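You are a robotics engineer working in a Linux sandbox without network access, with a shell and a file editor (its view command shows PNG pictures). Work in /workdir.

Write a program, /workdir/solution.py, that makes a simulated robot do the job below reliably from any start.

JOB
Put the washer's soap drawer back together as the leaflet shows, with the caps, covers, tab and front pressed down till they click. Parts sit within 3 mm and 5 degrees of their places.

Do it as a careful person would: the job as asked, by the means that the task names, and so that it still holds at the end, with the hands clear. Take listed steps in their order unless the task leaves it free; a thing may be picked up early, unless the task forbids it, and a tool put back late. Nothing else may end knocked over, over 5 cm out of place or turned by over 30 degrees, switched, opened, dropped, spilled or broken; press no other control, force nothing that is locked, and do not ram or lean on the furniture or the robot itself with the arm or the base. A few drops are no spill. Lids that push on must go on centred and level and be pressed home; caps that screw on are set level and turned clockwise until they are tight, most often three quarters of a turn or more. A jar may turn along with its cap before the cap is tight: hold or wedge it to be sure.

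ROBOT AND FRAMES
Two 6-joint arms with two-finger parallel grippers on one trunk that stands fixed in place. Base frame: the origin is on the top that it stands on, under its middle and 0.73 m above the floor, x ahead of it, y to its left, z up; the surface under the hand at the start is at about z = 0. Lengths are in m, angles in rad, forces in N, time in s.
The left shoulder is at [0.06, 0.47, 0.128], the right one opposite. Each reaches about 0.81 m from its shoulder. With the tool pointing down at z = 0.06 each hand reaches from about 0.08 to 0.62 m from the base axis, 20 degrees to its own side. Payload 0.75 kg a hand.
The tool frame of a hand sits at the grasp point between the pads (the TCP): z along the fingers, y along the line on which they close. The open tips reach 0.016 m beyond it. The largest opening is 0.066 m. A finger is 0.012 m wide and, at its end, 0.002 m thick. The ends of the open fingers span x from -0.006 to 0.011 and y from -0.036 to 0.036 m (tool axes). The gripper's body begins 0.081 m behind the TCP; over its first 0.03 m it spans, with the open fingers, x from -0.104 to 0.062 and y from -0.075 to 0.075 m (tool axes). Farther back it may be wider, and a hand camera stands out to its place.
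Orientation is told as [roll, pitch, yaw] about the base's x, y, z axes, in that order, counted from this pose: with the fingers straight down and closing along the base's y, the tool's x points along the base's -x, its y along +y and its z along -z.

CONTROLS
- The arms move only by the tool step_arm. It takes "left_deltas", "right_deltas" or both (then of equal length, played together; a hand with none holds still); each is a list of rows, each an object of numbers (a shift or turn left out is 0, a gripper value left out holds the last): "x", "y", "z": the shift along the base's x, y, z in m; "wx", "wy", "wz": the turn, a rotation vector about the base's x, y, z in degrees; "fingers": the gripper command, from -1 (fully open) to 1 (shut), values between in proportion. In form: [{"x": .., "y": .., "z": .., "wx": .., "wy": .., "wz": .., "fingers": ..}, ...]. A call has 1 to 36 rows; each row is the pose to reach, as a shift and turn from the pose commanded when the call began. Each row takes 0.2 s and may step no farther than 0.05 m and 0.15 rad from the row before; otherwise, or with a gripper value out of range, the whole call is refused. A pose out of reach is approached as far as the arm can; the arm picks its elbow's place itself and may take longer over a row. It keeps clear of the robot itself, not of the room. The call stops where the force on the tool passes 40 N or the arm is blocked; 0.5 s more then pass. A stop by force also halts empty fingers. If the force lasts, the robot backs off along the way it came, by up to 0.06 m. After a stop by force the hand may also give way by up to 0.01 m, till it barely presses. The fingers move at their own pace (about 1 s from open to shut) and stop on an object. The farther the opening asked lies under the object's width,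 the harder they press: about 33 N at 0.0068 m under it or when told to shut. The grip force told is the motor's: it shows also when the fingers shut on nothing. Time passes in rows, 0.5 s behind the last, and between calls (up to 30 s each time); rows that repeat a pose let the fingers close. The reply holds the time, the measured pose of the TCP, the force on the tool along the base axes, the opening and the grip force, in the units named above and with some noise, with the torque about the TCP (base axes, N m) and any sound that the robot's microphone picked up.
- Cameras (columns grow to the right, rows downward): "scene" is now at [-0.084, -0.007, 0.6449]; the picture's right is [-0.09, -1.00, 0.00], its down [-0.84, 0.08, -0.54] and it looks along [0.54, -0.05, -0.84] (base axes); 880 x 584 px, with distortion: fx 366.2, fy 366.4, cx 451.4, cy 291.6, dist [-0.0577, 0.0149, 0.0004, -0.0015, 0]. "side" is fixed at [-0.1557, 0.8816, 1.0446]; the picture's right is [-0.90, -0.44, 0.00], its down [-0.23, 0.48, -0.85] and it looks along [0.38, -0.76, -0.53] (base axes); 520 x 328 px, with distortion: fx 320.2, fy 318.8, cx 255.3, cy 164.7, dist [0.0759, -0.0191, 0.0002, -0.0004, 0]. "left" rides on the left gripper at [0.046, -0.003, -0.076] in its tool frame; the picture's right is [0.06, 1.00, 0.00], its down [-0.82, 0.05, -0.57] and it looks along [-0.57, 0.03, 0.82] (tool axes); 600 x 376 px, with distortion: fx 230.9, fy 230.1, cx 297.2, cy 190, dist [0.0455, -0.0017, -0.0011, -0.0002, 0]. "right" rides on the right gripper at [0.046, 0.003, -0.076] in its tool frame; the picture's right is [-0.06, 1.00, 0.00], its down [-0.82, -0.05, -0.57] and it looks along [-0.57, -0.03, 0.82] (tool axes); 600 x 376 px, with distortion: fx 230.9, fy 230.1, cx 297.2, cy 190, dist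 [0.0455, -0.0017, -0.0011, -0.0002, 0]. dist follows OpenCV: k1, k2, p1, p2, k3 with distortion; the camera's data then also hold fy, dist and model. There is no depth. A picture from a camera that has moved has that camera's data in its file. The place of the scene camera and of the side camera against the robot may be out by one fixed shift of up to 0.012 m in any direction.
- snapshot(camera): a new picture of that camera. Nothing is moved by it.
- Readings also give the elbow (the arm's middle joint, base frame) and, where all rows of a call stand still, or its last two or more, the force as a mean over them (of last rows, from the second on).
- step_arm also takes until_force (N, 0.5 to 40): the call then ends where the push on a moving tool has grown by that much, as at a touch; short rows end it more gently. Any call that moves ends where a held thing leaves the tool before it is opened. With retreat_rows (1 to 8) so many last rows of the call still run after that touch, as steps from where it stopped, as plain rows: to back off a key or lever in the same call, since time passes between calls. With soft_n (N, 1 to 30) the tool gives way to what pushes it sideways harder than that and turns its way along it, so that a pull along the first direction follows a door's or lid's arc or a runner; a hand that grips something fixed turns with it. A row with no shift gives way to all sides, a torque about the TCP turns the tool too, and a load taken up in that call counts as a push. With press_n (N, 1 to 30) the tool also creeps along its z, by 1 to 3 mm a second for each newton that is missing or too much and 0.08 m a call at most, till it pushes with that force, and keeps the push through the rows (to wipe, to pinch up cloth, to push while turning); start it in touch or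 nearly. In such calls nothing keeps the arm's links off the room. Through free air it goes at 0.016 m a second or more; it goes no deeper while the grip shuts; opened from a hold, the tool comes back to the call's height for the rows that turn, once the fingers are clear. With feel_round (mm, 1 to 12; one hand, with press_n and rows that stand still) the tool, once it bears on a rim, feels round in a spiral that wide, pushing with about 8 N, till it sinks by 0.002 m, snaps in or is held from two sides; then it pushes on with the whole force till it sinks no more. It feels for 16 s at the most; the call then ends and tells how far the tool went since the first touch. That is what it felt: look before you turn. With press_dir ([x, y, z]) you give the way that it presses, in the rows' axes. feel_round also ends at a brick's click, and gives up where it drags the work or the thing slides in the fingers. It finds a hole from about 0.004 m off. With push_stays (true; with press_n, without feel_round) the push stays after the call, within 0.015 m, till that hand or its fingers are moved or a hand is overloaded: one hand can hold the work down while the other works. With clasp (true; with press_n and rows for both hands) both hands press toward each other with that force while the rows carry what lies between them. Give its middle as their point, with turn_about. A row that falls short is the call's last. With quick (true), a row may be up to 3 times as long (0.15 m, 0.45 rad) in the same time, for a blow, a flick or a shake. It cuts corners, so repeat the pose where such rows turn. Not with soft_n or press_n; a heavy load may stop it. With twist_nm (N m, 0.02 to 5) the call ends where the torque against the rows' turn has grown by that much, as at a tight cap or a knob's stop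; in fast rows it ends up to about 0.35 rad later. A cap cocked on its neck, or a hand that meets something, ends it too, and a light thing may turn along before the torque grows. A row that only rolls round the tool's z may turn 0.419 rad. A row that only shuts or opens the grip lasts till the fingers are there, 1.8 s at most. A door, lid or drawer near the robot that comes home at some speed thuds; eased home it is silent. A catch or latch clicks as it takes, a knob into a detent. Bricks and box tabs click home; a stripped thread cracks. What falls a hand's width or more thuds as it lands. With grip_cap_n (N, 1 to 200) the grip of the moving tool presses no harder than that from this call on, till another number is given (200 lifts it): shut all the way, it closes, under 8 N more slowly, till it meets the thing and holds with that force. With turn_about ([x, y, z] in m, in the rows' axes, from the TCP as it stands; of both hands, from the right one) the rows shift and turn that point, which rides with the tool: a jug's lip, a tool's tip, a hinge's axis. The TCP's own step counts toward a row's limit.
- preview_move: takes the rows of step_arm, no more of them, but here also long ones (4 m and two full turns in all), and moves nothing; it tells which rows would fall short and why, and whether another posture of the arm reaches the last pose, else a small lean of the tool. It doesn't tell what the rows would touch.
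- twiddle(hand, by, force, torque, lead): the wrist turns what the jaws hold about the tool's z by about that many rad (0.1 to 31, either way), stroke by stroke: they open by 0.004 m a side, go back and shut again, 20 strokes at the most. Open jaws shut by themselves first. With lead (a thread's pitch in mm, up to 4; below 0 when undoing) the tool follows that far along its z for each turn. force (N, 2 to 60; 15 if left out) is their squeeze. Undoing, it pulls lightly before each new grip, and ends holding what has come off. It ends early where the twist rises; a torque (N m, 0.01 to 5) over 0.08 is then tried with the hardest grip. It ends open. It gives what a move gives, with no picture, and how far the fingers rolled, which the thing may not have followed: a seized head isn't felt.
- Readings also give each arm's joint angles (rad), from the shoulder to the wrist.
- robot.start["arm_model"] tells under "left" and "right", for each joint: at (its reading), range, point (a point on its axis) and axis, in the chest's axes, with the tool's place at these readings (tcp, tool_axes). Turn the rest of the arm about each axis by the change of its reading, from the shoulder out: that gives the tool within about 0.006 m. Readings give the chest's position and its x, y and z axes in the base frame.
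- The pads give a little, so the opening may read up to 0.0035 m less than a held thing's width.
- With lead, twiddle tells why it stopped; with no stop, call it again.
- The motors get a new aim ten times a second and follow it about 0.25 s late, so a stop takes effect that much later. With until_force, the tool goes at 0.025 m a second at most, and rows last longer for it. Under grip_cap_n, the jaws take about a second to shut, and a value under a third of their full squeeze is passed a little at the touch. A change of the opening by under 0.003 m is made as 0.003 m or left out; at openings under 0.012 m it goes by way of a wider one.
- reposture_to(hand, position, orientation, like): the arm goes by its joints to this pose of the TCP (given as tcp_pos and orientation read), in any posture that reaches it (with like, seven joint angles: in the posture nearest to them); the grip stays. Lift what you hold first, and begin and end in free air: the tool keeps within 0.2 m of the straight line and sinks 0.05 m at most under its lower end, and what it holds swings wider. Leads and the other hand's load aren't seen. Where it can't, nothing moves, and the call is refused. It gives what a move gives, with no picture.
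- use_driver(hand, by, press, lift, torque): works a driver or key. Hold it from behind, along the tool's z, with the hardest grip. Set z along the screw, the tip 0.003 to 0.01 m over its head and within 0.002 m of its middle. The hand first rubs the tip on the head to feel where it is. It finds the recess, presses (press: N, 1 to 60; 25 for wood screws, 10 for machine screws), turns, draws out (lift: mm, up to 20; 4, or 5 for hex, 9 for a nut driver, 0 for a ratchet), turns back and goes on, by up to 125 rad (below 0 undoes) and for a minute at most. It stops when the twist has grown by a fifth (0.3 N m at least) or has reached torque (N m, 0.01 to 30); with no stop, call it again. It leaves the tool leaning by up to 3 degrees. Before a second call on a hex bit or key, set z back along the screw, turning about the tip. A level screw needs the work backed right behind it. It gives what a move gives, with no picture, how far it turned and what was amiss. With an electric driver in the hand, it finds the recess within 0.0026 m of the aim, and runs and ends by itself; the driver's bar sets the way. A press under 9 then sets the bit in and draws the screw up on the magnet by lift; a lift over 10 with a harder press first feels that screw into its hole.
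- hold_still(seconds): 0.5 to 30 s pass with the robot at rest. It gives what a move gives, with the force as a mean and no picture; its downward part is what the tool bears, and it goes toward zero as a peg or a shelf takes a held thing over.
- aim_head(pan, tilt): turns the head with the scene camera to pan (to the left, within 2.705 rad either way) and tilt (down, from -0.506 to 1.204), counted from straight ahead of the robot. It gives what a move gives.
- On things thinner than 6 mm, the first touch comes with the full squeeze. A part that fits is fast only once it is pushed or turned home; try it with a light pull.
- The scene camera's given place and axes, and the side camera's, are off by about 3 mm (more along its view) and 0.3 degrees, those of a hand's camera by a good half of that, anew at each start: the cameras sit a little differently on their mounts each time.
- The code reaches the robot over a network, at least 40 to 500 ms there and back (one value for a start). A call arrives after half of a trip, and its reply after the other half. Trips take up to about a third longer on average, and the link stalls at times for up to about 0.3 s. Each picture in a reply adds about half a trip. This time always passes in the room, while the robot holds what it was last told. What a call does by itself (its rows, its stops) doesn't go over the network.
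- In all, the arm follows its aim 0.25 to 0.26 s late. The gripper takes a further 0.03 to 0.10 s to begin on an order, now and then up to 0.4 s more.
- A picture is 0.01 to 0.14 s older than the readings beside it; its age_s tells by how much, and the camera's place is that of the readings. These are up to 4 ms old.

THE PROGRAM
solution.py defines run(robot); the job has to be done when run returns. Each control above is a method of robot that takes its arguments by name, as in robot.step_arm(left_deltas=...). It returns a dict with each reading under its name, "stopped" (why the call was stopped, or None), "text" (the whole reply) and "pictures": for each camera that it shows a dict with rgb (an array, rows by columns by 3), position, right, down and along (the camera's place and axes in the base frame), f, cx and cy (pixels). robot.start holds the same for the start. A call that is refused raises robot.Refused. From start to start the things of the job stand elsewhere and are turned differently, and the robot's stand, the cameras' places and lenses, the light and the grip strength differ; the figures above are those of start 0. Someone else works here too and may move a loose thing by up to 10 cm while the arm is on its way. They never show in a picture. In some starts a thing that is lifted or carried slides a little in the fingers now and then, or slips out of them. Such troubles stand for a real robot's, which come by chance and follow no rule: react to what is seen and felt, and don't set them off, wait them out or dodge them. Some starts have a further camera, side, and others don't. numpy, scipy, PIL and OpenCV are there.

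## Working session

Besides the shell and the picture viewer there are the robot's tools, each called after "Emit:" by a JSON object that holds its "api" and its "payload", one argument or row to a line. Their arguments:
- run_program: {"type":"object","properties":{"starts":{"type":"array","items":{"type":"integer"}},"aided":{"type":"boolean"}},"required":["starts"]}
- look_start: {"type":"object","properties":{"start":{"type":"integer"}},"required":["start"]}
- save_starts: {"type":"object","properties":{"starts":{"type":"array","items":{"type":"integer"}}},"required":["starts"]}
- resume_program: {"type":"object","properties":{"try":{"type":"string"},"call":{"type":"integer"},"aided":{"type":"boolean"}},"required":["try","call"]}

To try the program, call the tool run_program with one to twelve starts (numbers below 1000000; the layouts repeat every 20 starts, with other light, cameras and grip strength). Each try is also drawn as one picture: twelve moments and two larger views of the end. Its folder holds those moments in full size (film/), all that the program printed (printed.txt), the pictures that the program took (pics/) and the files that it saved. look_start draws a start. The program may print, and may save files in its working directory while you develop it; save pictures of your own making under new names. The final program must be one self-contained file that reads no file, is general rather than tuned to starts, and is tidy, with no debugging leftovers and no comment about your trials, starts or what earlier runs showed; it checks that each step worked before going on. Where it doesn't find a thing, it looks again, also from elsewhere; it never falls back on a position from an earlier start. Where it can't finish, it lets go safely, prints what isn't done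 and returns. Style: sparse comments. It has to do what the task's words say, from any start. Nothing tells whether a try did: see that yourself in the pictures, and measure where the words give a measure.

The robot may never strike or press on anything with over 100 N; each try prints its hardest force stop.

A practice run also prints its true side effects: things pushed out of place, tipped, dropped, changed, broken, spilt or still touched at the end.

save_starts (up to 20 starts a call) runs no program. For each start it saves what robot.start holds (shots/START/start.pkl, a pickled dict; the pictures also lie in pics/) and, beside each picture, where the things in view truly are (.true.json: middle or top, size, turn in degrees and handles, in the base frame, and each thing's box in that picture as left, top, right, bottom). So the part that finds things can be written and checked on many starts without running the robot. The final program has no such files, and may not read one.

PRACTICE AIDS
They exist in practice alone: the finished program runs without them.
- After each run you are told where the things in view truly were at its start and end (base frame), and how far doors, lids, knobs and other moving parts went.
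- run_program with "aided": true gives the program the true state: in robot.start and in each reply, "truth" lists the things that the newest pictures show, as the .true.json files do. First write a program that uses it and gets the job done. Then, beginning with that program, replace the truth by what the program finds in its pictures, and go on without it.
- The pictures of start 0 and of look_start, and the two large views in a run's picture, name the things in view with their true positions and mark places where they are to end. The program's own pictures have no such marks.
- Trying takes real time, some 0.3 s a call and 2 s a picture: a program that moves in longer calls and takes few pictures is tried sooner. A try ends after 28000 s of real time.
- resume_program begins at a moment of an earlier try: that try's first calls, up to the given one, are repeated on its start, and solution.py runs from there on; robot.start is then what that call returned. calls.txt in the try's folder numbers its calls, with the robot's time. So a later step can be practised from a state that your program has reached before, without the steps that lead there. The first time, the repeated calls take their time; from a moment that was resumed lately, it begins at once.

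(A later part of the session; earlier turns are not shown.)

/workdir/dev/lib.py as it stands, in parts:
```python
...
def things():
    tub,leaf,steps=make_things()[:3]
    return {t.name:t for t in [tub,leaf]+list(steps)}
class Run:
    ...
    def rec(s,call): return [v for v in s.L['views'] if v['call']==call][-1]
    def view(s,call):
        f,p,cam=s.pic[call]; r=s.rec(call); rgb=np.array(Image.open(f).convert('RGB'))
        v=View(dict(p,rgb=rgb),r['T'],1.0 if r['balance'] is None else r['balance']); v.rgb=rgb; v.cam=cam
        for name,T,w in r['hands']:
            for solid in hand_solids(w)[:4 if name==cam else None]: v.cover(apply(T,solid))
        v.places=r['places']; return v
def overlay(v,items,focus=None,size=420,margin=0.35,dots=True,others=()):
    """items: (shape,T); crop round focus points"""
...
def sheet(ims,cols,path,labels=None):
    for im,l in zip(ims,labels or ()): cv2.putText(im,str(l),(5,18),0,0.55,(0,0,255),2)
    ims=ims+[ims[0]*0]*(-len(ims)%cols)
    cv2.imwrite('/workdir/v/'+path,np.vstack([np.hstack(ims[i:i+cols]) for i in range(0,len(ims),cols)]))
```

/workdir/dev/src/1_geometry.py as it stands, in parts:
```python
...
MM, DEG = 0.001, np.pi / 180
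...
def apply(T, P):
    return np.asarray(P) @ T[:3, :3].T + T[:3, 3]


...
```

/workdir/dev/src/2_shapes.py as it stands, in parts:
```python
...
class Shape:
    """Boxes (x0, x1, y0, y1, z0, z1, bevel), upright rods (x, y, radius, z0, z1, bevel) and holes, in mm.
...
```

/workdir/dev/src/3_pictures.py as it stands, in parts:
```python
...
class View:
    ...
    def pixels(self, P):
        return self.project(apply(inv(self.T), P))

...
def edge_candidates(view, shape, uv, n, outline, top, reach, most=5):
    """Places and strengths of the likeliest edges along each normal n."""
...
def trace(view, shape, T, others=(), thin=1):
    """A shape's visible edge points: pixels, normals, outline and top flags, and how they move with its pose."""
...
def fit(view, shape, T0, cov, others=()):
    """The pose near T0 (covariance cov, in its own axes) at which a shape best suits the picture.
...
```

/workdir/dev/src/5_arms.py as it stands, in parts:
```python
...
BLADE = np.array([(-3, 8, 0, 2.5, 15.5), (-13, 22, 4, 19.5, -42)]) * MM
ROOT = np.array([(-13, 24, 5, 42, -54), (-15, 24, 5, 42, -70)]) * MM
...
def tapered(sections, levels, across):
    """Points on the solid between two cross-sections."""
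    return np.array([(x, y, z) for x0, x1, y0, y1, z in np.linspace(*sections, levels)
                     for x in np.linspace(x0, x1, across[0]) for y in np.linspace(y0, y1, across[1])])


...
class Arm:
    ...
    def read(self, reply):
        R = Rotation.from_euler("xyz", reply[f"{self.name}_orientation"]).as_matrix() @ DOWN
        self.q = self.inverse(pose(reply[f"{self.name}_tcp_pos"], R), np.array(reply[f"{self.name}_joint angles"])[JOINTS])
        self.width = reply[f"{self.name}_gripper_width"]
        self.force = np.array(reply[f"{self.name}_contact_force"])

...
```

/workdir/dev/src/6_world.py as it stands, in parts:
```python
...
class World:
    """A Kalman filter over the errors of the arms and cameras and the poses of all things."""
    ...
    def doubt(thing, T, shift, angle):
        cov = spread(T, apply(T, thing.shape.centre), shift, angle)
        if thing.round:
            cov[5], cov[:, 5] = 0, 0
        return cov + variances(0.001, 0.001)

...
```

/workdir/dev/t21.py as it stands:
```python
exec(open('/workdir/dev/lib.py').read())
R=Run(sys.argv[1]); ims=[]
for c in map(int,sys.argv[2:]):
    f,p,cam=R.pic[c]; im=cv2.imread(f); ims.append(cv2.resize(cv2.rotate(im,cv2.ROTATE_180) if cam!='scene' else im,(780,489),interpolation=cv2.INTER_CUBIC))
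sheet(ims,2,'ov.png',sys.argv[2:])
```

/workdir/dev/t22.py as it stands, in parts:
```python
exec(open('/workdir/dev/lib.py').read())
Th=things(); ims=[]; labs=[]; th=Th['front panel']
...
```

View /workdir/v/ov.png

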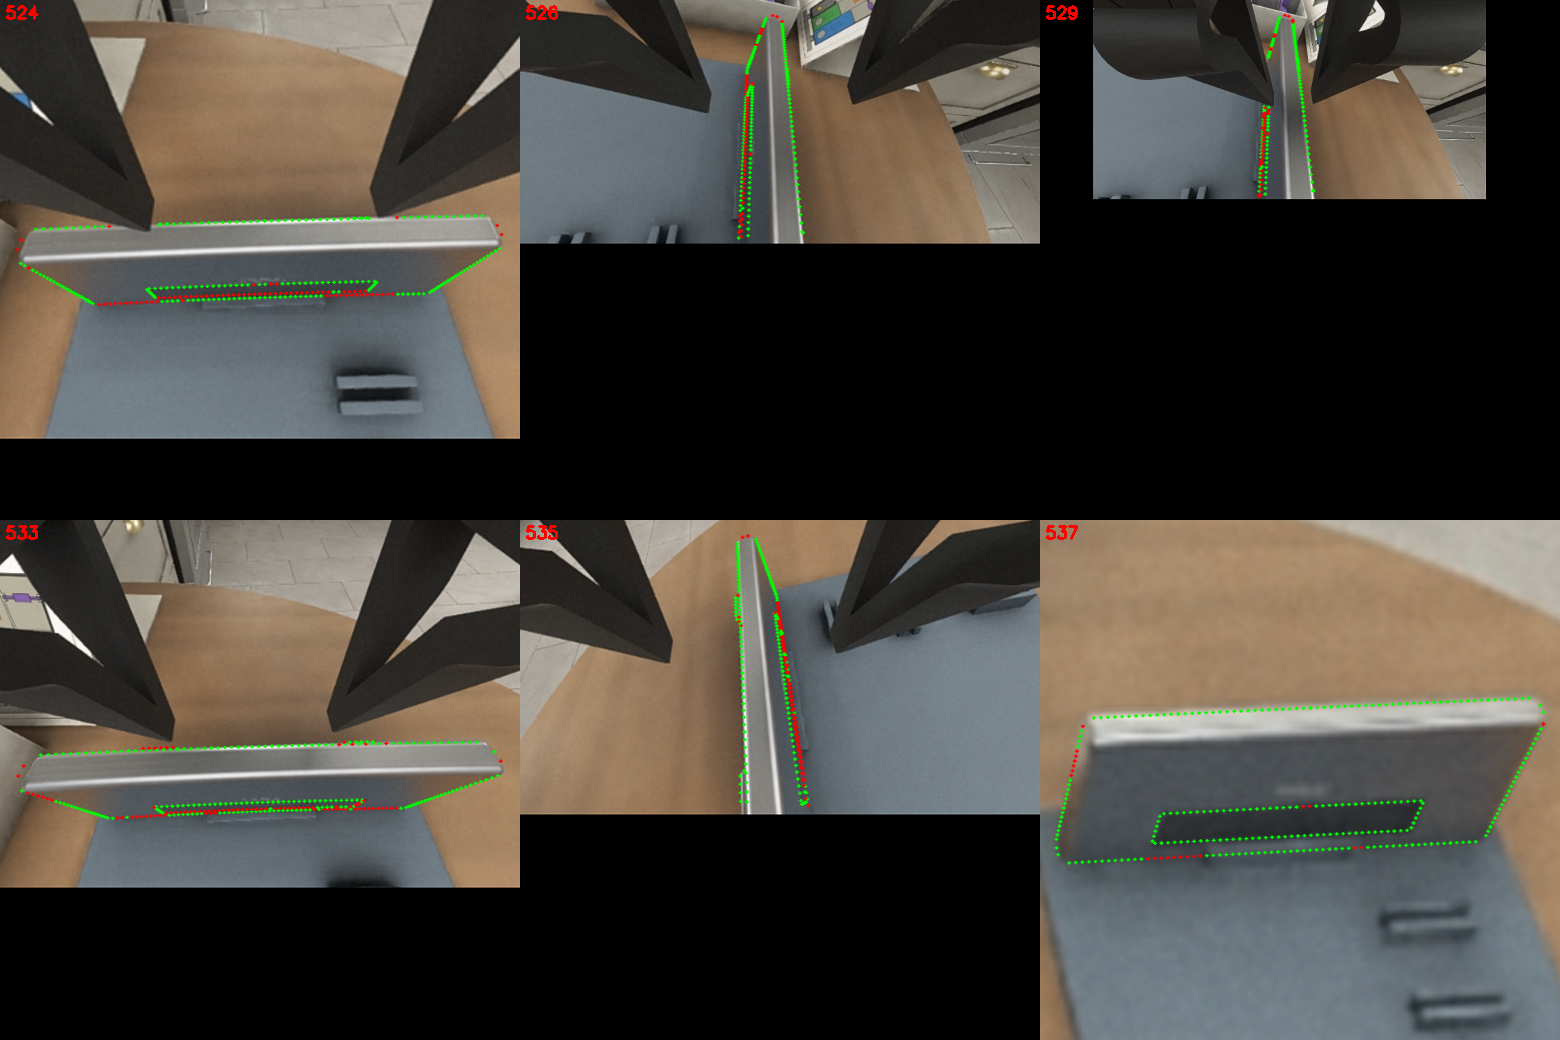

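```bash
cd /workdir; for r in 013_start4 013_start8; do echo == $r; awk '/PICK front panel/{f=1} f' runs/$r/debug.txt | awk '/INSERT front/{n++} n==1' | grep -v "track scene" | head -34 | cut -c1-170; done; grep -l "PICK front" runs/01[0-2]*/debug.txt
```

```text
== 013_start4
[687 2206s] INSERT front panel
[688 2211s]     move right 18 miss [-1.3  1.5 -2.4] 0.0deg F [0.8 0.4 0.3] w 15.6 seat [-1.3  1.6 68. ] [ 0. -0. -0.]
[689 2217s]     move left 25 miss [-4.1  0.1 -0.8] 1.8deg F [-1.1  3.  -0.1] w 65.7 tcp [254.5  94.1 127.4]
[690 2217s]   track left tub ok 393/0.63/100 404/0.65/102  [374.7 -69.6  29.2] err [ 0.7 -1.6  0.2]
[690 2217s]   track left front panel ok 44/0.37/13 150/0.77/39 JUMP seat [-3.1  2.4 67.5] [-0.3 -3.4 -3.6] err [-5.9  1.5  2.9]
[691 2217s]   track right tub FAIL 314/0.53/87 313/0.52/88  [374.7 -69.6  29.2] err [ 0.7 -1.6  0.2]
[691 2217s]   track right front panel FAIL 30/0.24/7 41/0.28/11 JUMP seat [-4.2  0.7 65.8] [-0.6 -3.3 -3.7] err [-6.9  0.1  1.3]
[691 2217s] TROUBLE the front panel has slid in the fingers
[692 2219s]     slide right [ 0.   0.  21.5] F [-0.2 -1.8 -1.8] w 15.6 seat [-5.2 -2.1 77.2] [-1.6 -2.9 -3.7]
[693 2219s]   track right front panel FAIL 26/0.20/7 54/0.37/12 JUMP seat [-5.9 -2.9 77.3] [-1.7 -2.9 -3.8] err [-7.4  0.3  1.8]
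[693 2219s]   track right front panel FAIL 43/0.28/11 55/0.38/12  seat [-5.9 -2.9 77.3] [-1.7 -2.9 -3.8] err [-7.4  0.3  1.8]
[693 2219s]   track right front panel FAIL 56/0.39/12 57/0.40/13  seat [-5.9 -2.9 77.3] [-1.7 -2.9 -3.8] err [-7.4  0.3  1.8]
[693 2219s] PUT_AWAY front panel
[693 2219s] SET_DOWN front panel
[694 2226s]     move left 25 miss [2.  0.7 3.6] 0.3deg F [-2.5 -0.9 -0.4] w 65.7 tcp [332.  470.7 193.6]
[695 2227s]     move right 5 miss [-1.9 -1.6 -3.2] 0.4deg F [ 0.2 -3.7 -2.2] w 15.6 at [168.2 -16.3  71.4] up 1.00 yaw -5
[696 2227s]   track right front panel FAIL 88/0.67/20 86/0.65/19  at [167.6 -16.7  71.3] up 1.00 yaw -5 err [-6.4  0.3  0.3]
[696 2227s]   track right front panel FAIL 86/0.65/19 91/0.69/20  at [167.6 -16.7  71.3] up 1.00 yaw -5 err [-6.4  0.3  0.3]
[696 2227s]   track right front panel FAIL 87/0.66/20 90/0.69/21  at [167.6 -16.7  71.3] up 1.00 yaw -5 err [-6.4  0.3  0.3]
[697 2229s]     move right 3 miss [-0.4 -1.9 -3.7] 0.1deg F [0.3 1.1 0.2] w 15.6 at [169.6 -16.9  50.8] up 1.00 yaw -5
[698 2230s]     slide right [-0. -0. -5.] F [-0.5  0.7 -0.4] w 15.6 at [169.6 -16.3  46.2] up 1.00 yaw -5
[699 2231s]     slide right [-0. -0. -5.] F [0.4 1.  2.2] w 15.6 at [169.9 -16.   43.1] up 1.00 yaw -5
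[700 2233s]     slide right [-0. -0. -5.] F [-0.8 -0.7 11.9] w 15.2 at [170.7 -15.9  42.6] up 1.00 yaw -5
[701 2234s]     slide right [0.  0.  6.6] F [-1.1  0.8  1.4] w 15.2 tcp [168.8 -13.1  82.8]
[702 2235s]     fingers right 27 -> 27.4
[703 2236s]     slide right [-2.   1.3 44.9] F [ 0.4  0.6 -1.4] w 27.4 tcp [167.7 -15.6 114. ]
[703 2236s] INSPECT front panel
[704 2241s]     move right 18 miss [ 1.   0.  -2.8] 1.5deg F [-0.1  4.2  0.9] w 66.1 tcp [166.3 -17.8 115.9]
[705 2241s]   track right tub ok 785/0.76/215 783/0.75/216  [374.5 -69.4  29.2] err [ 0.5 -1.4  0.2]
[705 2241s]   track right front panel ok 171/0.70/50 173/0.71/50  at [303.7  -6.1 102.4] up 0.91 yaw -90 err [125.7  10.9  61.4]
[705 2241s] PLAN front panel right seat  cost 0 pick yaw -0 lean 24; goal yaw 89 lean 0 cpu 1032
[706 2262s]     move right 10 miss [ 3.8 -3.4 -2.8] 1.6deg F [-2.9 -2.5 -1.5] w 66.1 tcp [320.1 -42.5 188.5]
[707 2262s]   track right front panel FAIL 91/0.49/27 98/0.53/31 JUMP at [303.7  -6.1 102.4] up 0.91 yaw -90 err [125.7  10.9  61.4]
[707 2262s] OVERVIEW
== 013_start8
[553 1257s] INSERT front panel
[554 1264s]     move right 30 miss [ 0.5 -1.4 -1.4] 1.6deg F [0.9 1.2 0. ] w 15.2 seat [-1.7 -1.4 68.5] [ 0.   1.6 -0.1]
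[555 1269s]     move left 18 miss [-5.4 -1.4  0.9] 1.9deg F [-0.1  3.   0.6] w 65.3 tcp [144.   48.2 130. ]
[556 1269s]   track left tub ok 251/0.71/67 253/0.71/67  [379.7 -66.4  29.1] err [0.7 0.6 0.1]
[556 1269s]   track left front panel FAIL 136/0.58/38 139/0.60/38  seat [-1.8 -1.3 68.4] [-0.   1.5 -0.2] err [0.3 0.6 1.5]
[557 1269s]   track right tub FAIL 236/0.51/65 236/0.51/65  [379.7 -66.4  29.1] err [0.7 0.6 0.1]
[557 1269s]   track right front panel ok 71/0.57/17 115/0.73/28 JUMP seat [-0.9 -2.  66.5] [1.  3.1 0.8] err [ 2.3 -0.9 -0.5]
[560 1276s]     settle right 3 miss [-0.7 -0.7 -1. ] 0.5deg F [-0.1 -0.2  1.7] w 15.2 seat [-0.7 -0.7 28. ] [-0.1  0.1  0.4]
[561 1276s]   track left tub ok 153/0.80/38 155/0.81/38  [379.7 -66.4  29.1] err [0.7 1.6 0.1]
[561 1276s]   track left front panel ok 167/0.70/43 187/0.78/47  seat [-0.6 -0.3 29.3] [-0.4  0.   0.1] err [ 2.5 -0.4  0.4]
[562 1276s]   track right tub ok 136/0.56/38 137/0.57/38  [380.3 -66.5  29.1] err [1.3 1.5 0.1]
[562 1276s]   track right front panel ok 95/0.59/23 112/0.84/27 JUMP seat [-3.8 -0.2 29.8] [-1.3  1.8 -0.9] err [1.  0.3 0.8]
[565 1283s]     settle right 3 miss [-0.1 -0.4  2.3] 0.1deg F [-0.4  2.2  2.2] w 15.2 seat [-0.1 -0.4 31.3] [0. 0. 0.]
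[566 1283s]   track left tub ok 157/0.76/40 159/0.80/39  [380.3 -66.5  29.1] err [-1.7  2.5  0.1]
[566 1283s]   track left front panel ok 171/0.72/46 173/0.72/47  seat [-0.1  0.3 31.5] [ 0.5 -0.  -0. ] err [0.6 1.2 1.5]
[567 1283s]   track right tub FAIL 141/0.52/38 152/0.57/42  [380.4 -66.6  29.1] err [-1.6  2.4  0.1]
[567 1283s]   track right front panel ok 107/0.80/28 111/0.83/28  seat [ 0.4 -0.3 31.5] [ 0.5  0.1 -0. ] err [1.1 0.6 1.5]
[570 1291s]     settle right 3 miss [ 0.  -0.2  0.4] 0.4deg F [-0.6 -0.7  1.5] w 15.2 seat [ 0.  -0.2 25.4] [ 0.   0.  -0.4]
[571 1292s]     slide right [-0. -0. -5.] F [-0.4  0.2 -0.1] w 15.2 seat [ 0.7  0.4 20.6] [ 0.3 -0.1 -0.3]
[572 1293s]     slide right [ -0.  -0. -10.] F [-0.1  1.9  1.7] w 15.2 seat [ 0.6  0.1 11.1] [ 0.3 -0.1 -0.3]
[573 1295s]     slide right [ -0.  -0. -10.] F [-0.4 -0.1  5.6] w 15.2 seat [2.  0.2 3.8] [ 0.3 -0.3 -0.2]
[574 1296s]   ROBOT ['heard: snap']
[574 1296s]     slide right [-0. -0. -5.] F [ 0.1 -1.7 13.3] w 15.5 seat [2.8 0.4 2.5] [ 0.6 -0.4 -0.3]
[575 1297s]     press right 1 [array([-0.4, -0.1,  5.6]), array([ 0.1, -1.7, 13.3])] F [-1.5 -2.  13.5] w 15.5 seat [2.8 0.5 2.5] [ 0.6 -0.4 -0.3]
[576 1298s]     slide right [0.  0.  7.7] F [0.8 0.8 0.9] w 15.5 tcp [258.1 -65.7  82.2]
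[577 1300s]     fingers right 28 -> 27.4
[578 1301s]     slide right [-1.8 -0.3 45. ] F [-0.9  0.5 -2.2] w 27.4 tcp [257.1 -69.8 114.4]
[578 1301s] CONFIRM front panel
[578 1301s] HOME front panel
[579 1306s]     move left 18 miss [2.1 2.4 4.9] 0.8deg F [-2.3 -0.9 -1.5] w 65.3 tcp [332.1 472.4 194.9]
[580 1310s]     move right 19 miss [-1.3 -1.4  3. ] 1.0deg F [-3.   1.1 -1.5] w 27.4 tcp [ 328.7 -471.4  193. ]
[580 1310s] END cpu 545.498769561
runs/012_start1/debug.txt
runs/012_start3/debug.txt
runs/012_start7/debug.txt
```

```bash
cd /workdir; cat > dev/t23.py <<'E'
exec(open('/workdir/dev/lib.py').read())
Th=things(); ims=[]; labs=[]
for a in sys.argv[1:]:
    if 'start' in a: R=Run(a); continue
    if not a[0].isdigit(): names=[n for n in Th if any(b in n for b in a.split(','))]; continue
    v=R.view(int(a.rstrip('-'))); k=1.3; im=cv2.resize(v.rgb[...,::-1],None,fx=k,fy=k,interpolation=cv2.INTER_CUBIC)
    for name in names if not a.endswith('-') else ():
        uv,n,o,t,J=trace(v,Th[name].shape,v.places[name],[(Th[n].shape,T) for n,T in v.places.items() if n!=name])
        if not len(uv): continue
        at,w=edge_candidates(v,Th[name].shape,uv,n,o,t,3); hit=((abs(at)<1)&(w>0.1)).any(1)
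        for p,g in zip((uv+.5)*k-.5,hit): cv2.circle(im,(int(p[0]*16),int(p[1]*16)),16,(0,255,0) if g else (0,0,255),-1,cv2.LINE_AA,4)
    ims.append(cv2.resize(im,(780,489)) if v.cam=='scene' else cv2.rotate(im,cv2.ROTATE_180)[:489,:780].copy()); labs.append(a)
sheet(ims,2,'ov.png',labs)
E
python3 dev/t23.py 013_start8 panel,tub 556 557 566 567 013_start4 690 691
```

```text
(no output)
```

View /workdir/v/ov.png

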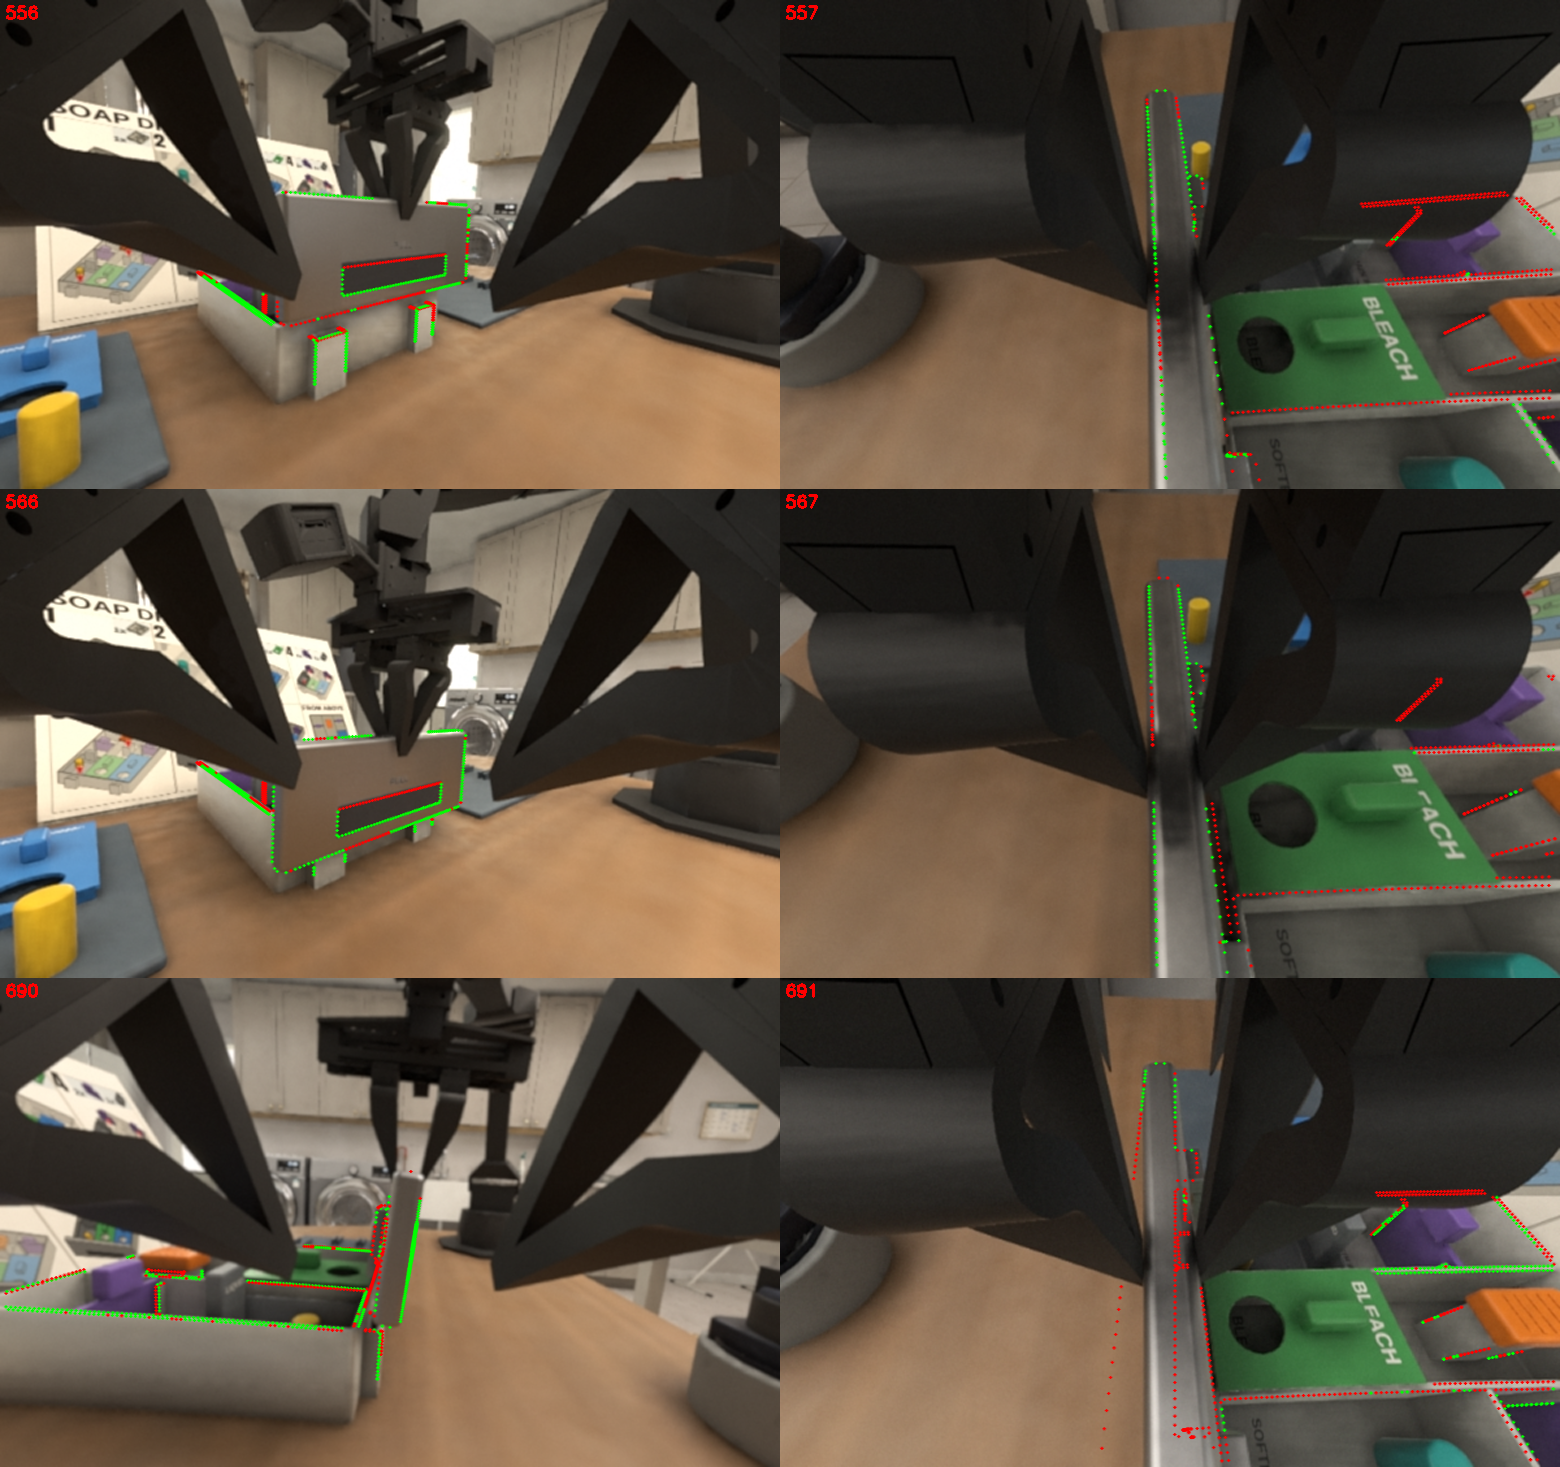

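```bash
cd /workdir; for r in 013_start2 013_start4 013_start7 013_start8; do echo $r; grep "track.*front panel" runs/$r/debug.txt | grep -v scene | awk '{gsub(/\[/,"",$1); printf "%s%s ", $1, substr($4,1,1)}'; echo; done; python3 dev/t21.py 013_start8 $(grep "track.*front panel" runs/013_start8/debug.txt | grep -v scene | awk '{gsub(/\[/,"",$1); print $1}' | uniq | head -8)
```

```text
013_start2
524r 526r 529r 533r 535r 539r 541r 545r 553r 555r 558r 564r 566r 570r 572r 576r 578r 582r 586r 588r 593r 600r 602r 606r 608r 611r 617r 619r 623r 625r 628r 637r 639r 643r 645r 649r 651r 653r 666r 668r 672r 674r 678r 680r 684r 686r 690r 692r 696r 698r 700r 707r 709r 712r 716r 716r 716r 718r 726r 728r 732l 735r 738r 743l 746l 750l 753r 756r 761l 763l 767l 769l 775l 
013_start4
439r 441r 445r 447r 452r 456r 458r 462r 464r 468r 470r 474r 476r 480r 482r 486r 488r 492r 494r 498r 500r 504r 506r 510r 512r 516r 518r 522r 524r 528r 530r 534r 536r 540r 542r 546r 548r 552r 554r 558r 560r 564r 566r 570r 572r 577r 581r 583r 587r 589r 593r 595r 599r 601r 605r 607r 611r 613r 617r 619r 623r 625r 629r 631r 635r 637r 641r 643r 647r 649r 653r 655r 659r 661r 665r 667r 671r 673r 679r 681r 683r 687r 690l 691r 693r 693r 693r 696r 696r 696r 705r 707r 711r 713r 715r 719r 722l 728r 730r 732r 738r 741l 742r 745r 747l 748r 751r 753l 754r 759r 
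013_start7
454r 456r 460r 465r 468l 469r 472r 475l 476r 478r 481l 482r 485r 488l 489r 492r 495l 496r 499r 502l 503r 506r 509l 510r 512r 515l 516r 519r 522l 523r 525r 528l 529r 532r 535l 536r 539r 542l 543r 546r 549l 550r 552r 555l 556r 562l 563r 566l 567r 569l 570r 573r 
013_start8
515r 517r 521r 523r 525r 529r 535r 537r 546r 548r 553r 556l 557r 561l 562r 566l 567r 
```

View /workdir/v/ov.png

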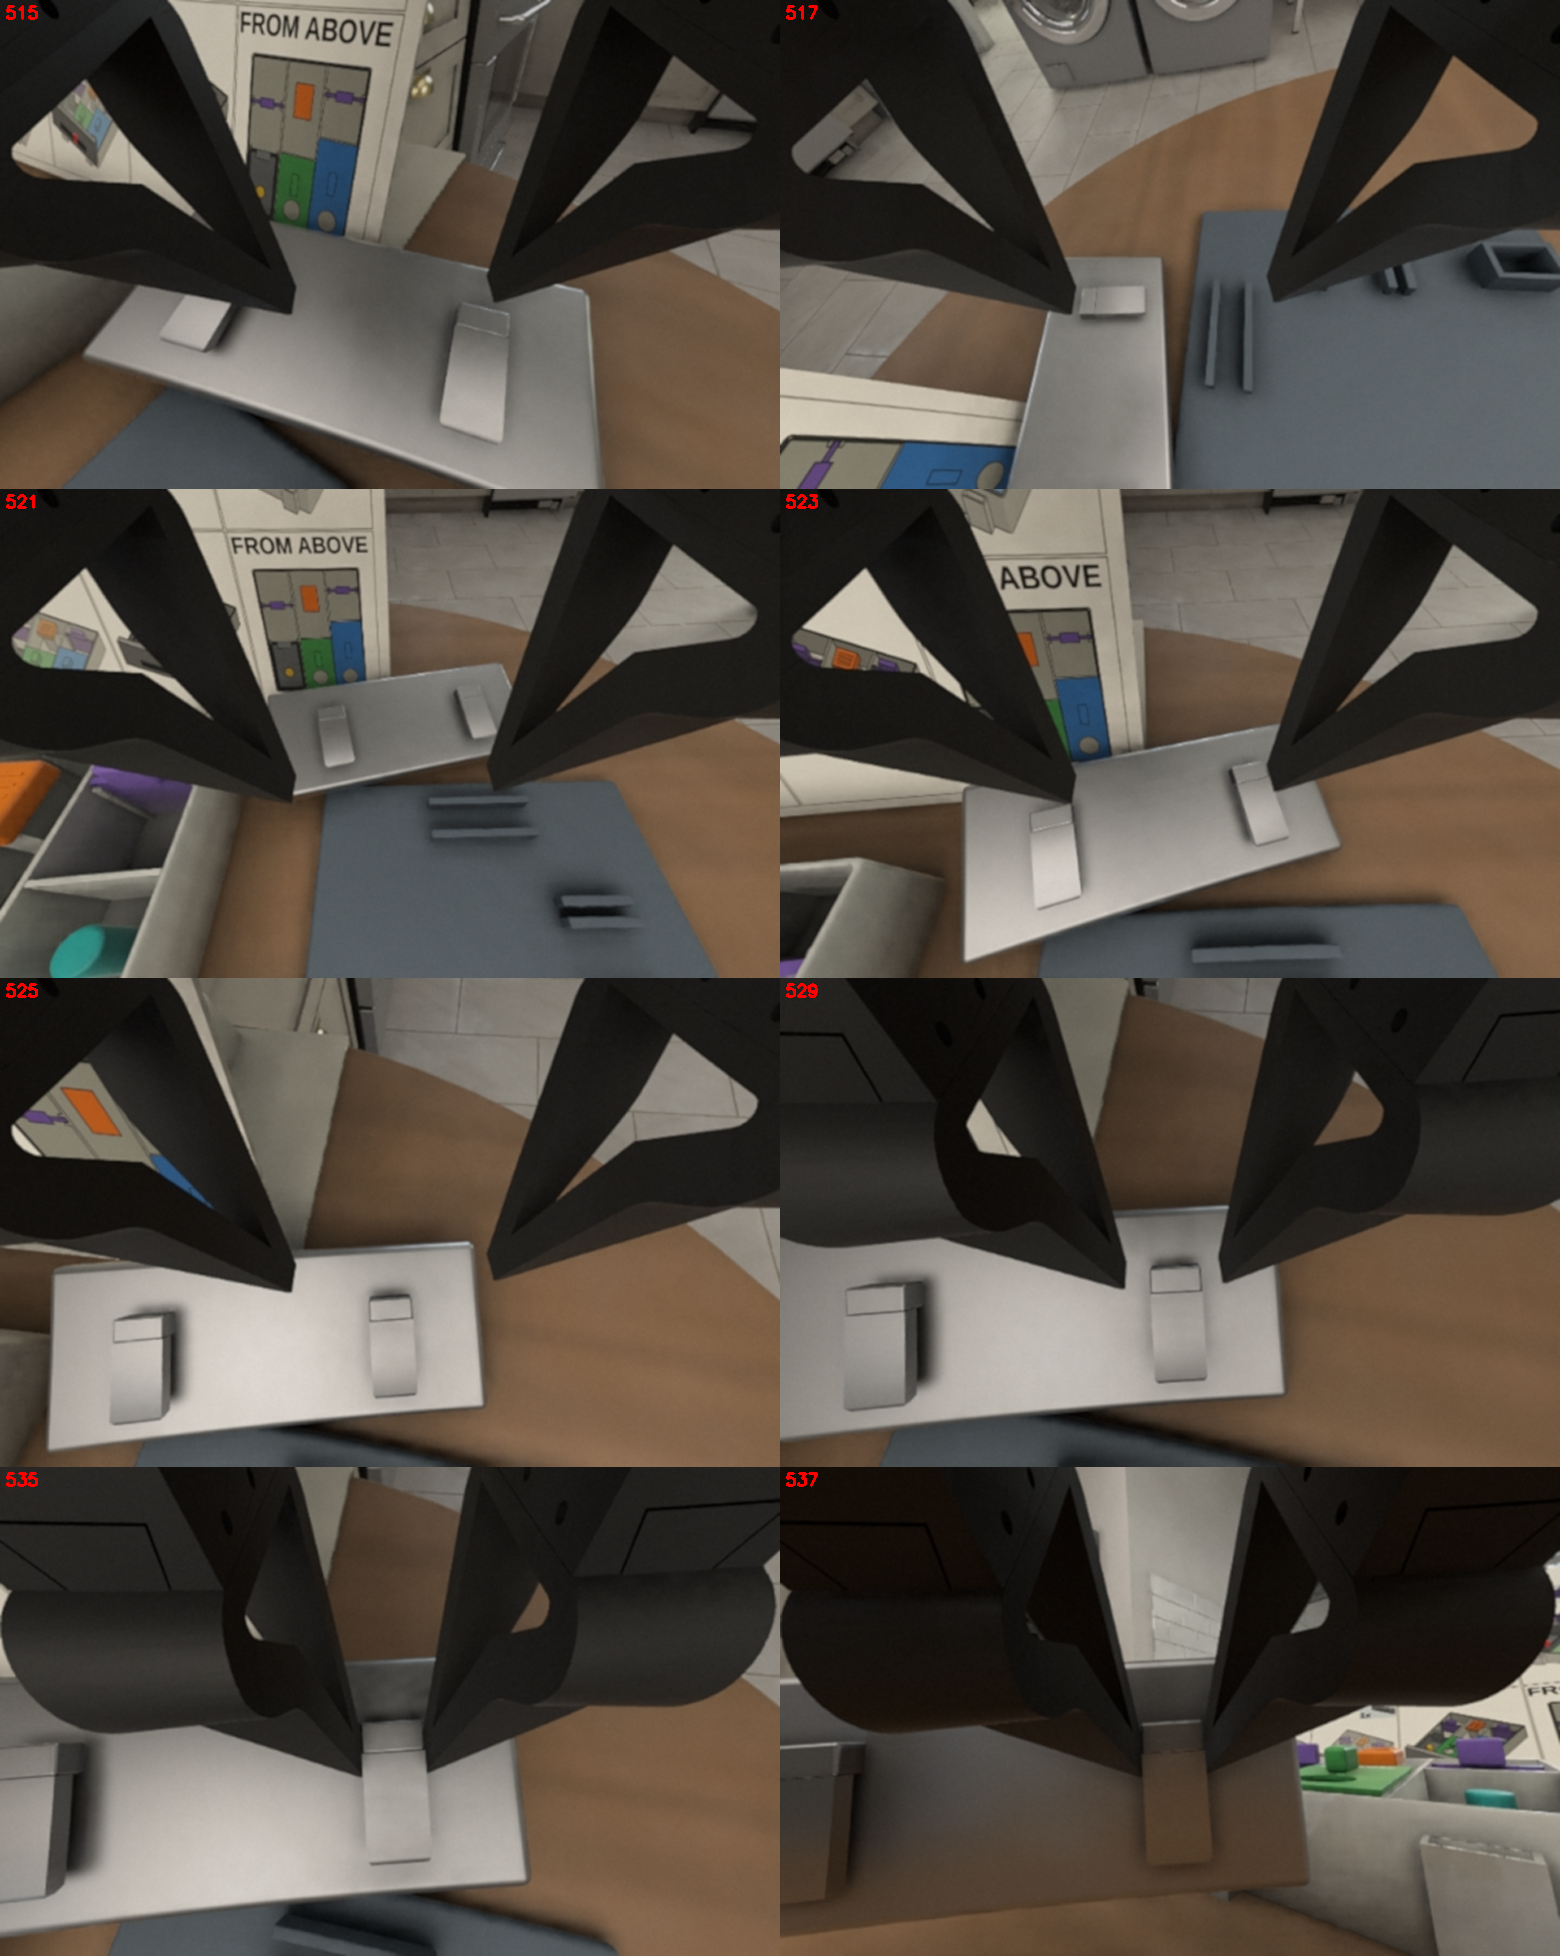

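```bash
cd /workdir; grep -h "fingers right 0\|PICK" runs/013_start8/debug.txt | tail -8; sed -n '/^\[515 /,/^\[521 /p' runs/013_start8/debug.txt | cut -c1-170
cat > dev/t24.py <<'E'
exec(open('/workdir/dev/lib.py').read())
ROOT[:]=np.array([(-13, 26, 5, 42, -46), (-15, 26, 5, 42, -70)])*MM
FINGER_POINTS = tapered(BLADE, 13, (3, 2)), tapered(ROOT, 2, (2, 3))
Th=things(); th=Th['front panel']
def mk(p):
    f=-12.5
    boxes=[(f,f+p['t'],-100,100,0,82,p['b']),(f-0.3,f+1,-p['lw'],p['lw'],p['l0'],p['l1'],0)]
    boxes+=[b for y in (-55,55) for b in ((2,12.5,y-p['w'],y+p['w'],p['h1'],p['h2'],0.3),(p['hx'],12.5,y-p['w'],y+p['w'],p['h0'],p['h1']+1,0.3))]
    return Shape(boxes,step=3,tint=0.55)
V=[]
for run,calls in (('013_start8',(523,525,529,535,537,553,556,557,561,562,566,567)),('013_start7',(468,469,475,481)),):
    R=Run(run)
    for c in calls:
        v=R.view(c); V.append([v,v.places[th.name],[(Th[n].shape,T) for n,T in v.places.items() if n!=th.name],c])
p=dict(t=16,b=3,lw=60,l0=13,l1=32,w=10,h0=26,h1=52,h2=58,hx=7.5)
def total(p,upd=False):
    s=mk(p); t=0
    for e in V:
        f=fit(e[0],s,e[1],World.doubt(th,e[1],*((1.5,1.5) if upd else (.5,.4))),e[2]); t+=f.support
        if upd: e[1]=f.T; print(e[3],f.count,round(f.share,2),end='; ')
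    return t
for it in range(2):
    total(p,True); print()
    for k in p:
        c=[p[k]+d for d in ((-2,-1,0,1,2) if it==0 else (-1,-.5,0,.5,1))]; s=[total(dict(p,**{k:x})) for x in c]; p[k]=c[int(np.argmax(s))]; print(k,c,np.round(s,0),flush=True)
total(p,True); s=mk(p)
sheet([overlay(e[0],[(s,e[1])],size=500,margin=0.0,others=e[2]) for e in V if e[3] in (525,529,537,561,567,468)],3,'ov.png')
E
timeout 560 python3 dev/t24.py
```

```text
[334 635s] PICK liquid cup
[338 640s]     fingers right 0 -> 25.1
[426 954s] PICK release tab
[431 962s]     fingers right 0 -> 27.1
[525 1207s] PICK front panel
[533 1222s]     fingers right 0 -> 19.5
[546 1248s] PICK front panel
[551 1255s]     fingers right 0 -> 15.5
[515 1120s]   track right tub FAIL 0/0.00/0 0/0.00/0  [379.8 -66.5  29. ] err [0.8 0.5 0. ]
[515 1120s]   track right front panel ok 66/0.86/21 59/0.77/18  at [ 460.3 -302.4   47.2] up 0.98 yaw -169 err [-50.7 -18.4  18.2]
[515 1120s] PLAN front panel right seat  cost 0 pick yaw -79 lean 11; goal yaw 90 lean 0 cpu 442
[516 1139s]     move right 24 miss [ 1.5  1.5 -2. ] 1.6deg F [3.7 1.1 0.1] w 66.0 tcp [ 449.2 -308.4  139.8]
[517 1139s]   track right front panel FAIL 82/0.44/25 88/0.48/26  at [ 460.3 -302.4   47.2] up 0.98 yaw -169 err [-50.7 -18.4  18.2]
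[517 1139s] OVERVIEW
[518 1143s]     move right 17 miss [ 0.5 -1.3  3.9] 0.6deg F [3.3 1.3 1.7] w 66.0 tcp [ 330.5 -471.3  193.9]
[519 1143s]   track scene tub ok 1089/0.80/319 1092/0.81/320  [379.8 -66.5  29. ] err [0.8 0.5 0. ]
[519 1143s]   track scene leaflet ok 139/0.97/45 139/0.97/45  [616.6 -59.8 131.3] 
[519 1143s]   track scene softener cover ok 178/0.96/53 178/0.96/53  at [405.9 138.   23.1] up 1.00 yaw 0 err [0.9 1.  2.1]
[519 1143s]   track scene short cap ok 52/1.00/17 52/1.00/17  at [294.1 127.2  23.1] up 1.00 yaw 45 err [ 2.1  2.2 -2.9]
[519 1143s]   track scene liquid cup ok 47/0.94/15 49/0.98/15  at [ 506.1 -213.    42.2] up -0.95 yaw -160 err [ 180.1 -206.     1.2]
[519 1143s]   track scene front panel ok 250/0.75/76 254/0.74/77  at [ 435.8 -263.5   43. ] up 0.77 yaw -172 err [-75.2  20.5  14. ]
[519 1143s] INSPECT front panel
[520 1176s]     move right 9 miss [-1.   0.3 -4.1] 0.5deg F [-4.1 -2.1 -0.8] w 66.0 tcp [ 418.7 -266.1  141.7]
[521 1176s]   track right tub ok 185/0.83/52 187/0.83/53  [379.8 -66.4  29. ] err [0.8 0.6 0. ]
523 117 0.87; 525 122 0.88; 529 96 0.85; 535 88 0.85; 537 109 0.84; 553 86 0.82; 556 95 0.66; 557 87 0.78; 561 124 0.84; 562 90 0.9; 566 126 0.86; 567 93 0.9; 468 78 0.76; 469 75 0.79; 475 175 0.77; 481 183 0.78; 
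t [14, 15, 16, 17, 18] [462. 466. 469. 426. 406.]
b [1, 2, 3, 4, 5] [487. 469. 469. 468. 463.]
lw [58, 59, 60, 61, 62] [487. 487. 487. 487. 487.]
l0 [11, 12, 13, 14, 15] [487. 487. 487. 487. 487.]
l1 [30, 31, 32, 33, 34] [487. 487. 487. 487. 487.]
w [8, 9, 10, 11, 12] [464. 479. 487. 475. 466.]
h0 [24, 25, 26, 27, 28] [491. 492. 487. 487. 487.]
h1 [50, 51, 52, 53, 54] [490. 490. 492. 493. 493.]
h2 [56, 57, 58, 59, 60] [477. 485. 493. 484. 478.]
hx [5.5, 6.5, 7.5, 8.5, 9.5] [487. 488. 493. 498. 502.]
523 126 0.91; 525 155 0.89; 529 96 0.83; 535 89 0.82; 537 103 0.76; 553 81 0.7; 556 107 0.66; 557 81 0.69; 561 169 0.79; 562 96 0.86; 566 167 0.77; 567 103 0.88; 468 76 0.72; 469 83 0.81; 475 193 0.77; 481 201 0.8; 
t [15, 15.5, 16, 16.5, 17] [524. 531. 526. 507. 484.]
b [0, 0.5, 1, 1.5, 2] [525. 530. 531. 497. 492.]
lw [57, 57.5, 58, 58.5, 59] [531. 531. 531. 531. 531.]
l0 [10, 10.5, 11, 11.5, 12] [531. 531. 531. 531. 531.]
l1 [29, 29.5, 30, 30.5, 31] [531. 531. 531. 531. 531.]
w [9, 9.5, 10, 10.5, 11] [517. 528. 531. 528. 512.]
h0 [24, 24.5, 25, 25.5, 26] [530. 531. 531. 532. 532.]
h1 [52, 52.5, 53, 53.5, 54] [526. 531. 532. 532. 532.]
h2 [57, 57.5, 58, 58.5, 59] [526. 529. 532. 529. 524.]
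hx [8.5, 9.0, 9.5, 10.0, 10.5] [524. 528. 532. 533. 533.]
523 125 0.91; 525 155 0.89; 529 101 0.86; 535 91 0.82; 537 105 0.78; 553 86 0.7; 556 107 0.67; 557 86 0.7; 561 168 0.78; 562 112 0.87; 566 168 0.78; 567 109 0.86; 468 79 0.73; 469 84 0.79; 475 190 0.76; 481 206 0.82; 
```

```bash
cd /workdir; sed -i 's/f=-12.5/f=-12.1/; s/f-0.3,f+1/f-0.4,f+1/; s/^p=dict.*/p=dict(t=15.5,b=1.5,lw=60,l0=13,l1=32,w=10,h0=25.5,h1=52.5,h2=58,hx=9.5)/; s/for k in p:/for k in [k for k in p if k!="b"]:/' dev/t24.py; timeout 560 python3 dev/t24.py | tail -12
```

```text
hx [7.5, 8.5, 9.5, 10.5, 11.5] [580. 583. 589. 589. 589.]
523 128 0.93; 525 133 0.89; 529 108 0.88; 535 90 0.84; 537 105 0.76; 553 103 0.79; 556 175 0.73; 557 122 0.72; 561 226 0.92; 562 116 0.82; 566 221 0.9; 567 111 0.78; 468 101 0.76; 469 98 0.72; 475 190 0.78; 481 207 0.81; 
t [12.5, 13.0, 13.5, 14.0, 14.5] [581. 594. 600. 592. 571.]
lw [59, 59.5, 60, 60.5, 61] [597. 597. 600. 598. 597.]
l0 [10, 10.5, 11, 11.5, 12] [592. 597. 600. 599. 595.]
l1 [33, 33.5, 34, 34.5, 35] [588. 595. 600. 600. 599.]
w [9, 9.5, 10, 10.5, 11] [583. 598. 600. 596. 586.]
h0 [24.5, 25.0, 25.5, 26.0, 26.5] [606. 600. 600. 601. 601.]
h1 [53.5, 54.0, 54.5, 55.0, 55.5] [599. 598. 606. 606. 606.]
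h2 [57, 57.5, 58, 58.5, 59] [596. 605. 606. 600. 593.]
hx [8.5, 9.0, 9.5, 10.0, 10.5] [599. 602. 606. 608. 609.]
523 132 0.94; 525 137 0.91; 529 110 0.88; 535 91 0.81; 537 108 0.75; 553 99 0.78; 556 180 0.75; 557 124 0.74; 561 226 0.91; 562 116 0.81; 566 222 0.91; 567 116 0.81; 468 93 0.67; 469 104 0.78; 475 202 0.81; 481 219 0.83; 
```

View /workdir/v/ov.png

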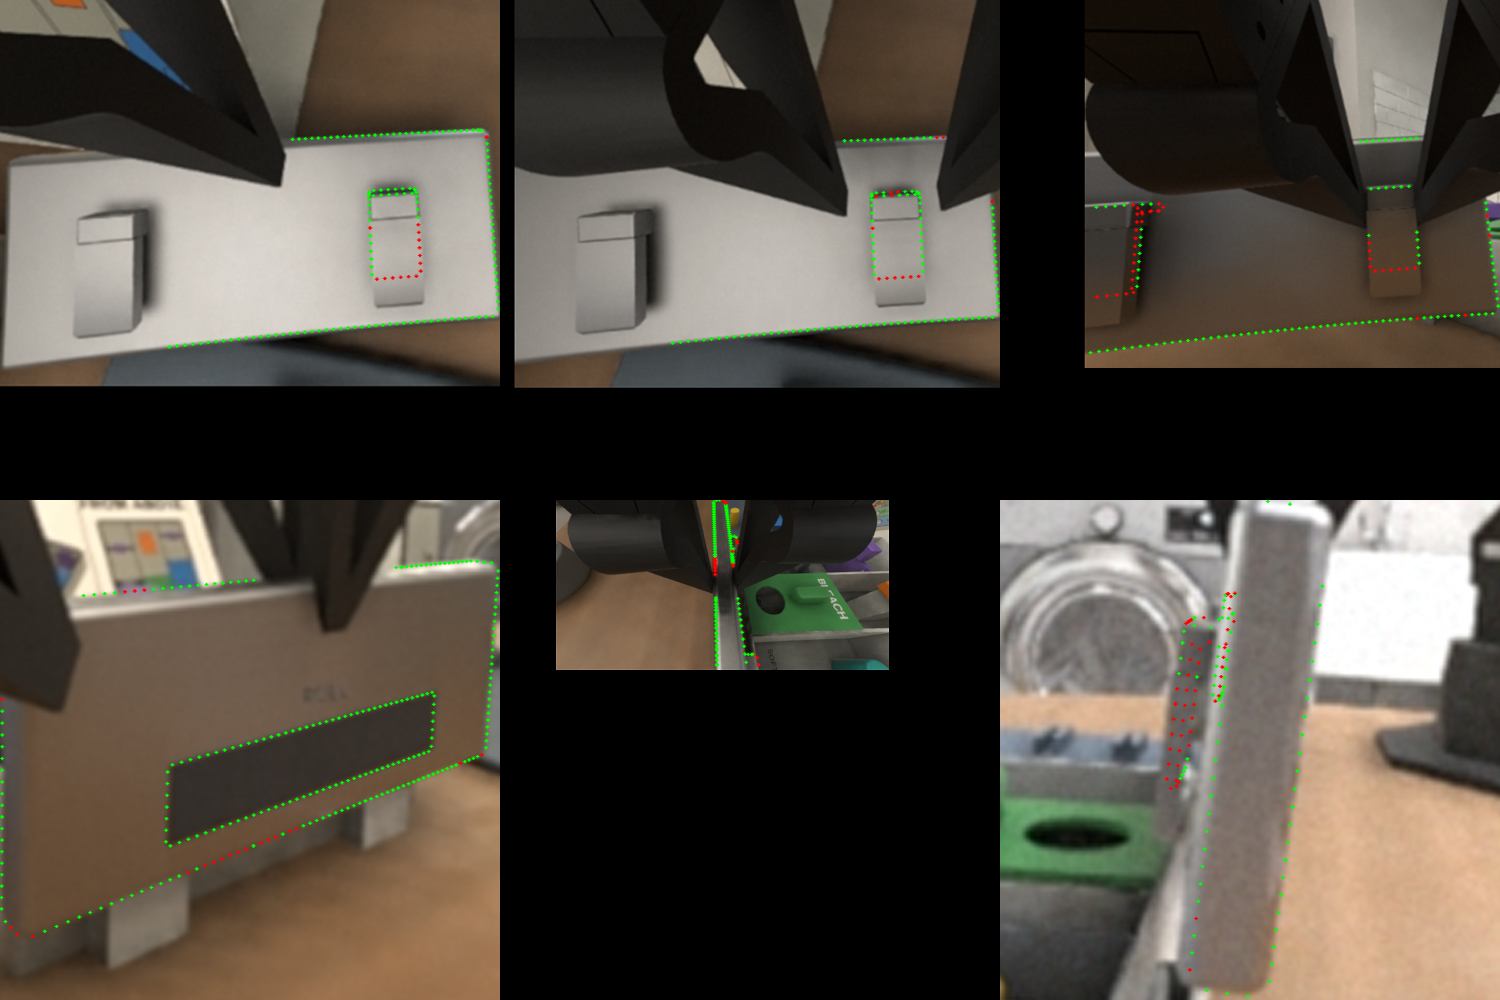

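```bash
cd /workdir; cat > dev/t25.py <<'E'
exec(open('/workdir/dev/lib.py').read())
R=Run('013_start8'); ims=[]
a=np.linspace(0,2*np.pi,10,endpoint=False)
for c in (523,529,535,557):
    v=R.view(c); r=R.rec(c); T,w=[(T,w) for n,T,w in r['hands'] if n==v.cam][0]
    im=np.clip(v.rgb[...,::-1]*2.0,0,255).astype(np.uint8).copy()
    cyl=np.array([(5.5+18.5*np.cos(t),y,-63+14*np.sin(t)) for t in a for y in (5,42)])*MM
    for P,col in ((FINGER_POINTS[0],(0,255,0)),(FINGER_POINTS[1],(0,0,255)),(cyl,(255,255,0))):
        for side in (1,-1):
            uv=v.pixels(apply(T,(P+w/2*Y)*(1,side,1))); cv2.polylines(im,[cv2.convexHull(np.int32(np.clip(uv,-5000,5000)))],True,col,1)
    ims.append(cv2.resize(cv2.rotate(im,cv2.ROTATE_180),(780,489)))
sheet(ims,2,'ov.png')
E
python3 dev/t25.py
```

```text
(no output)
```

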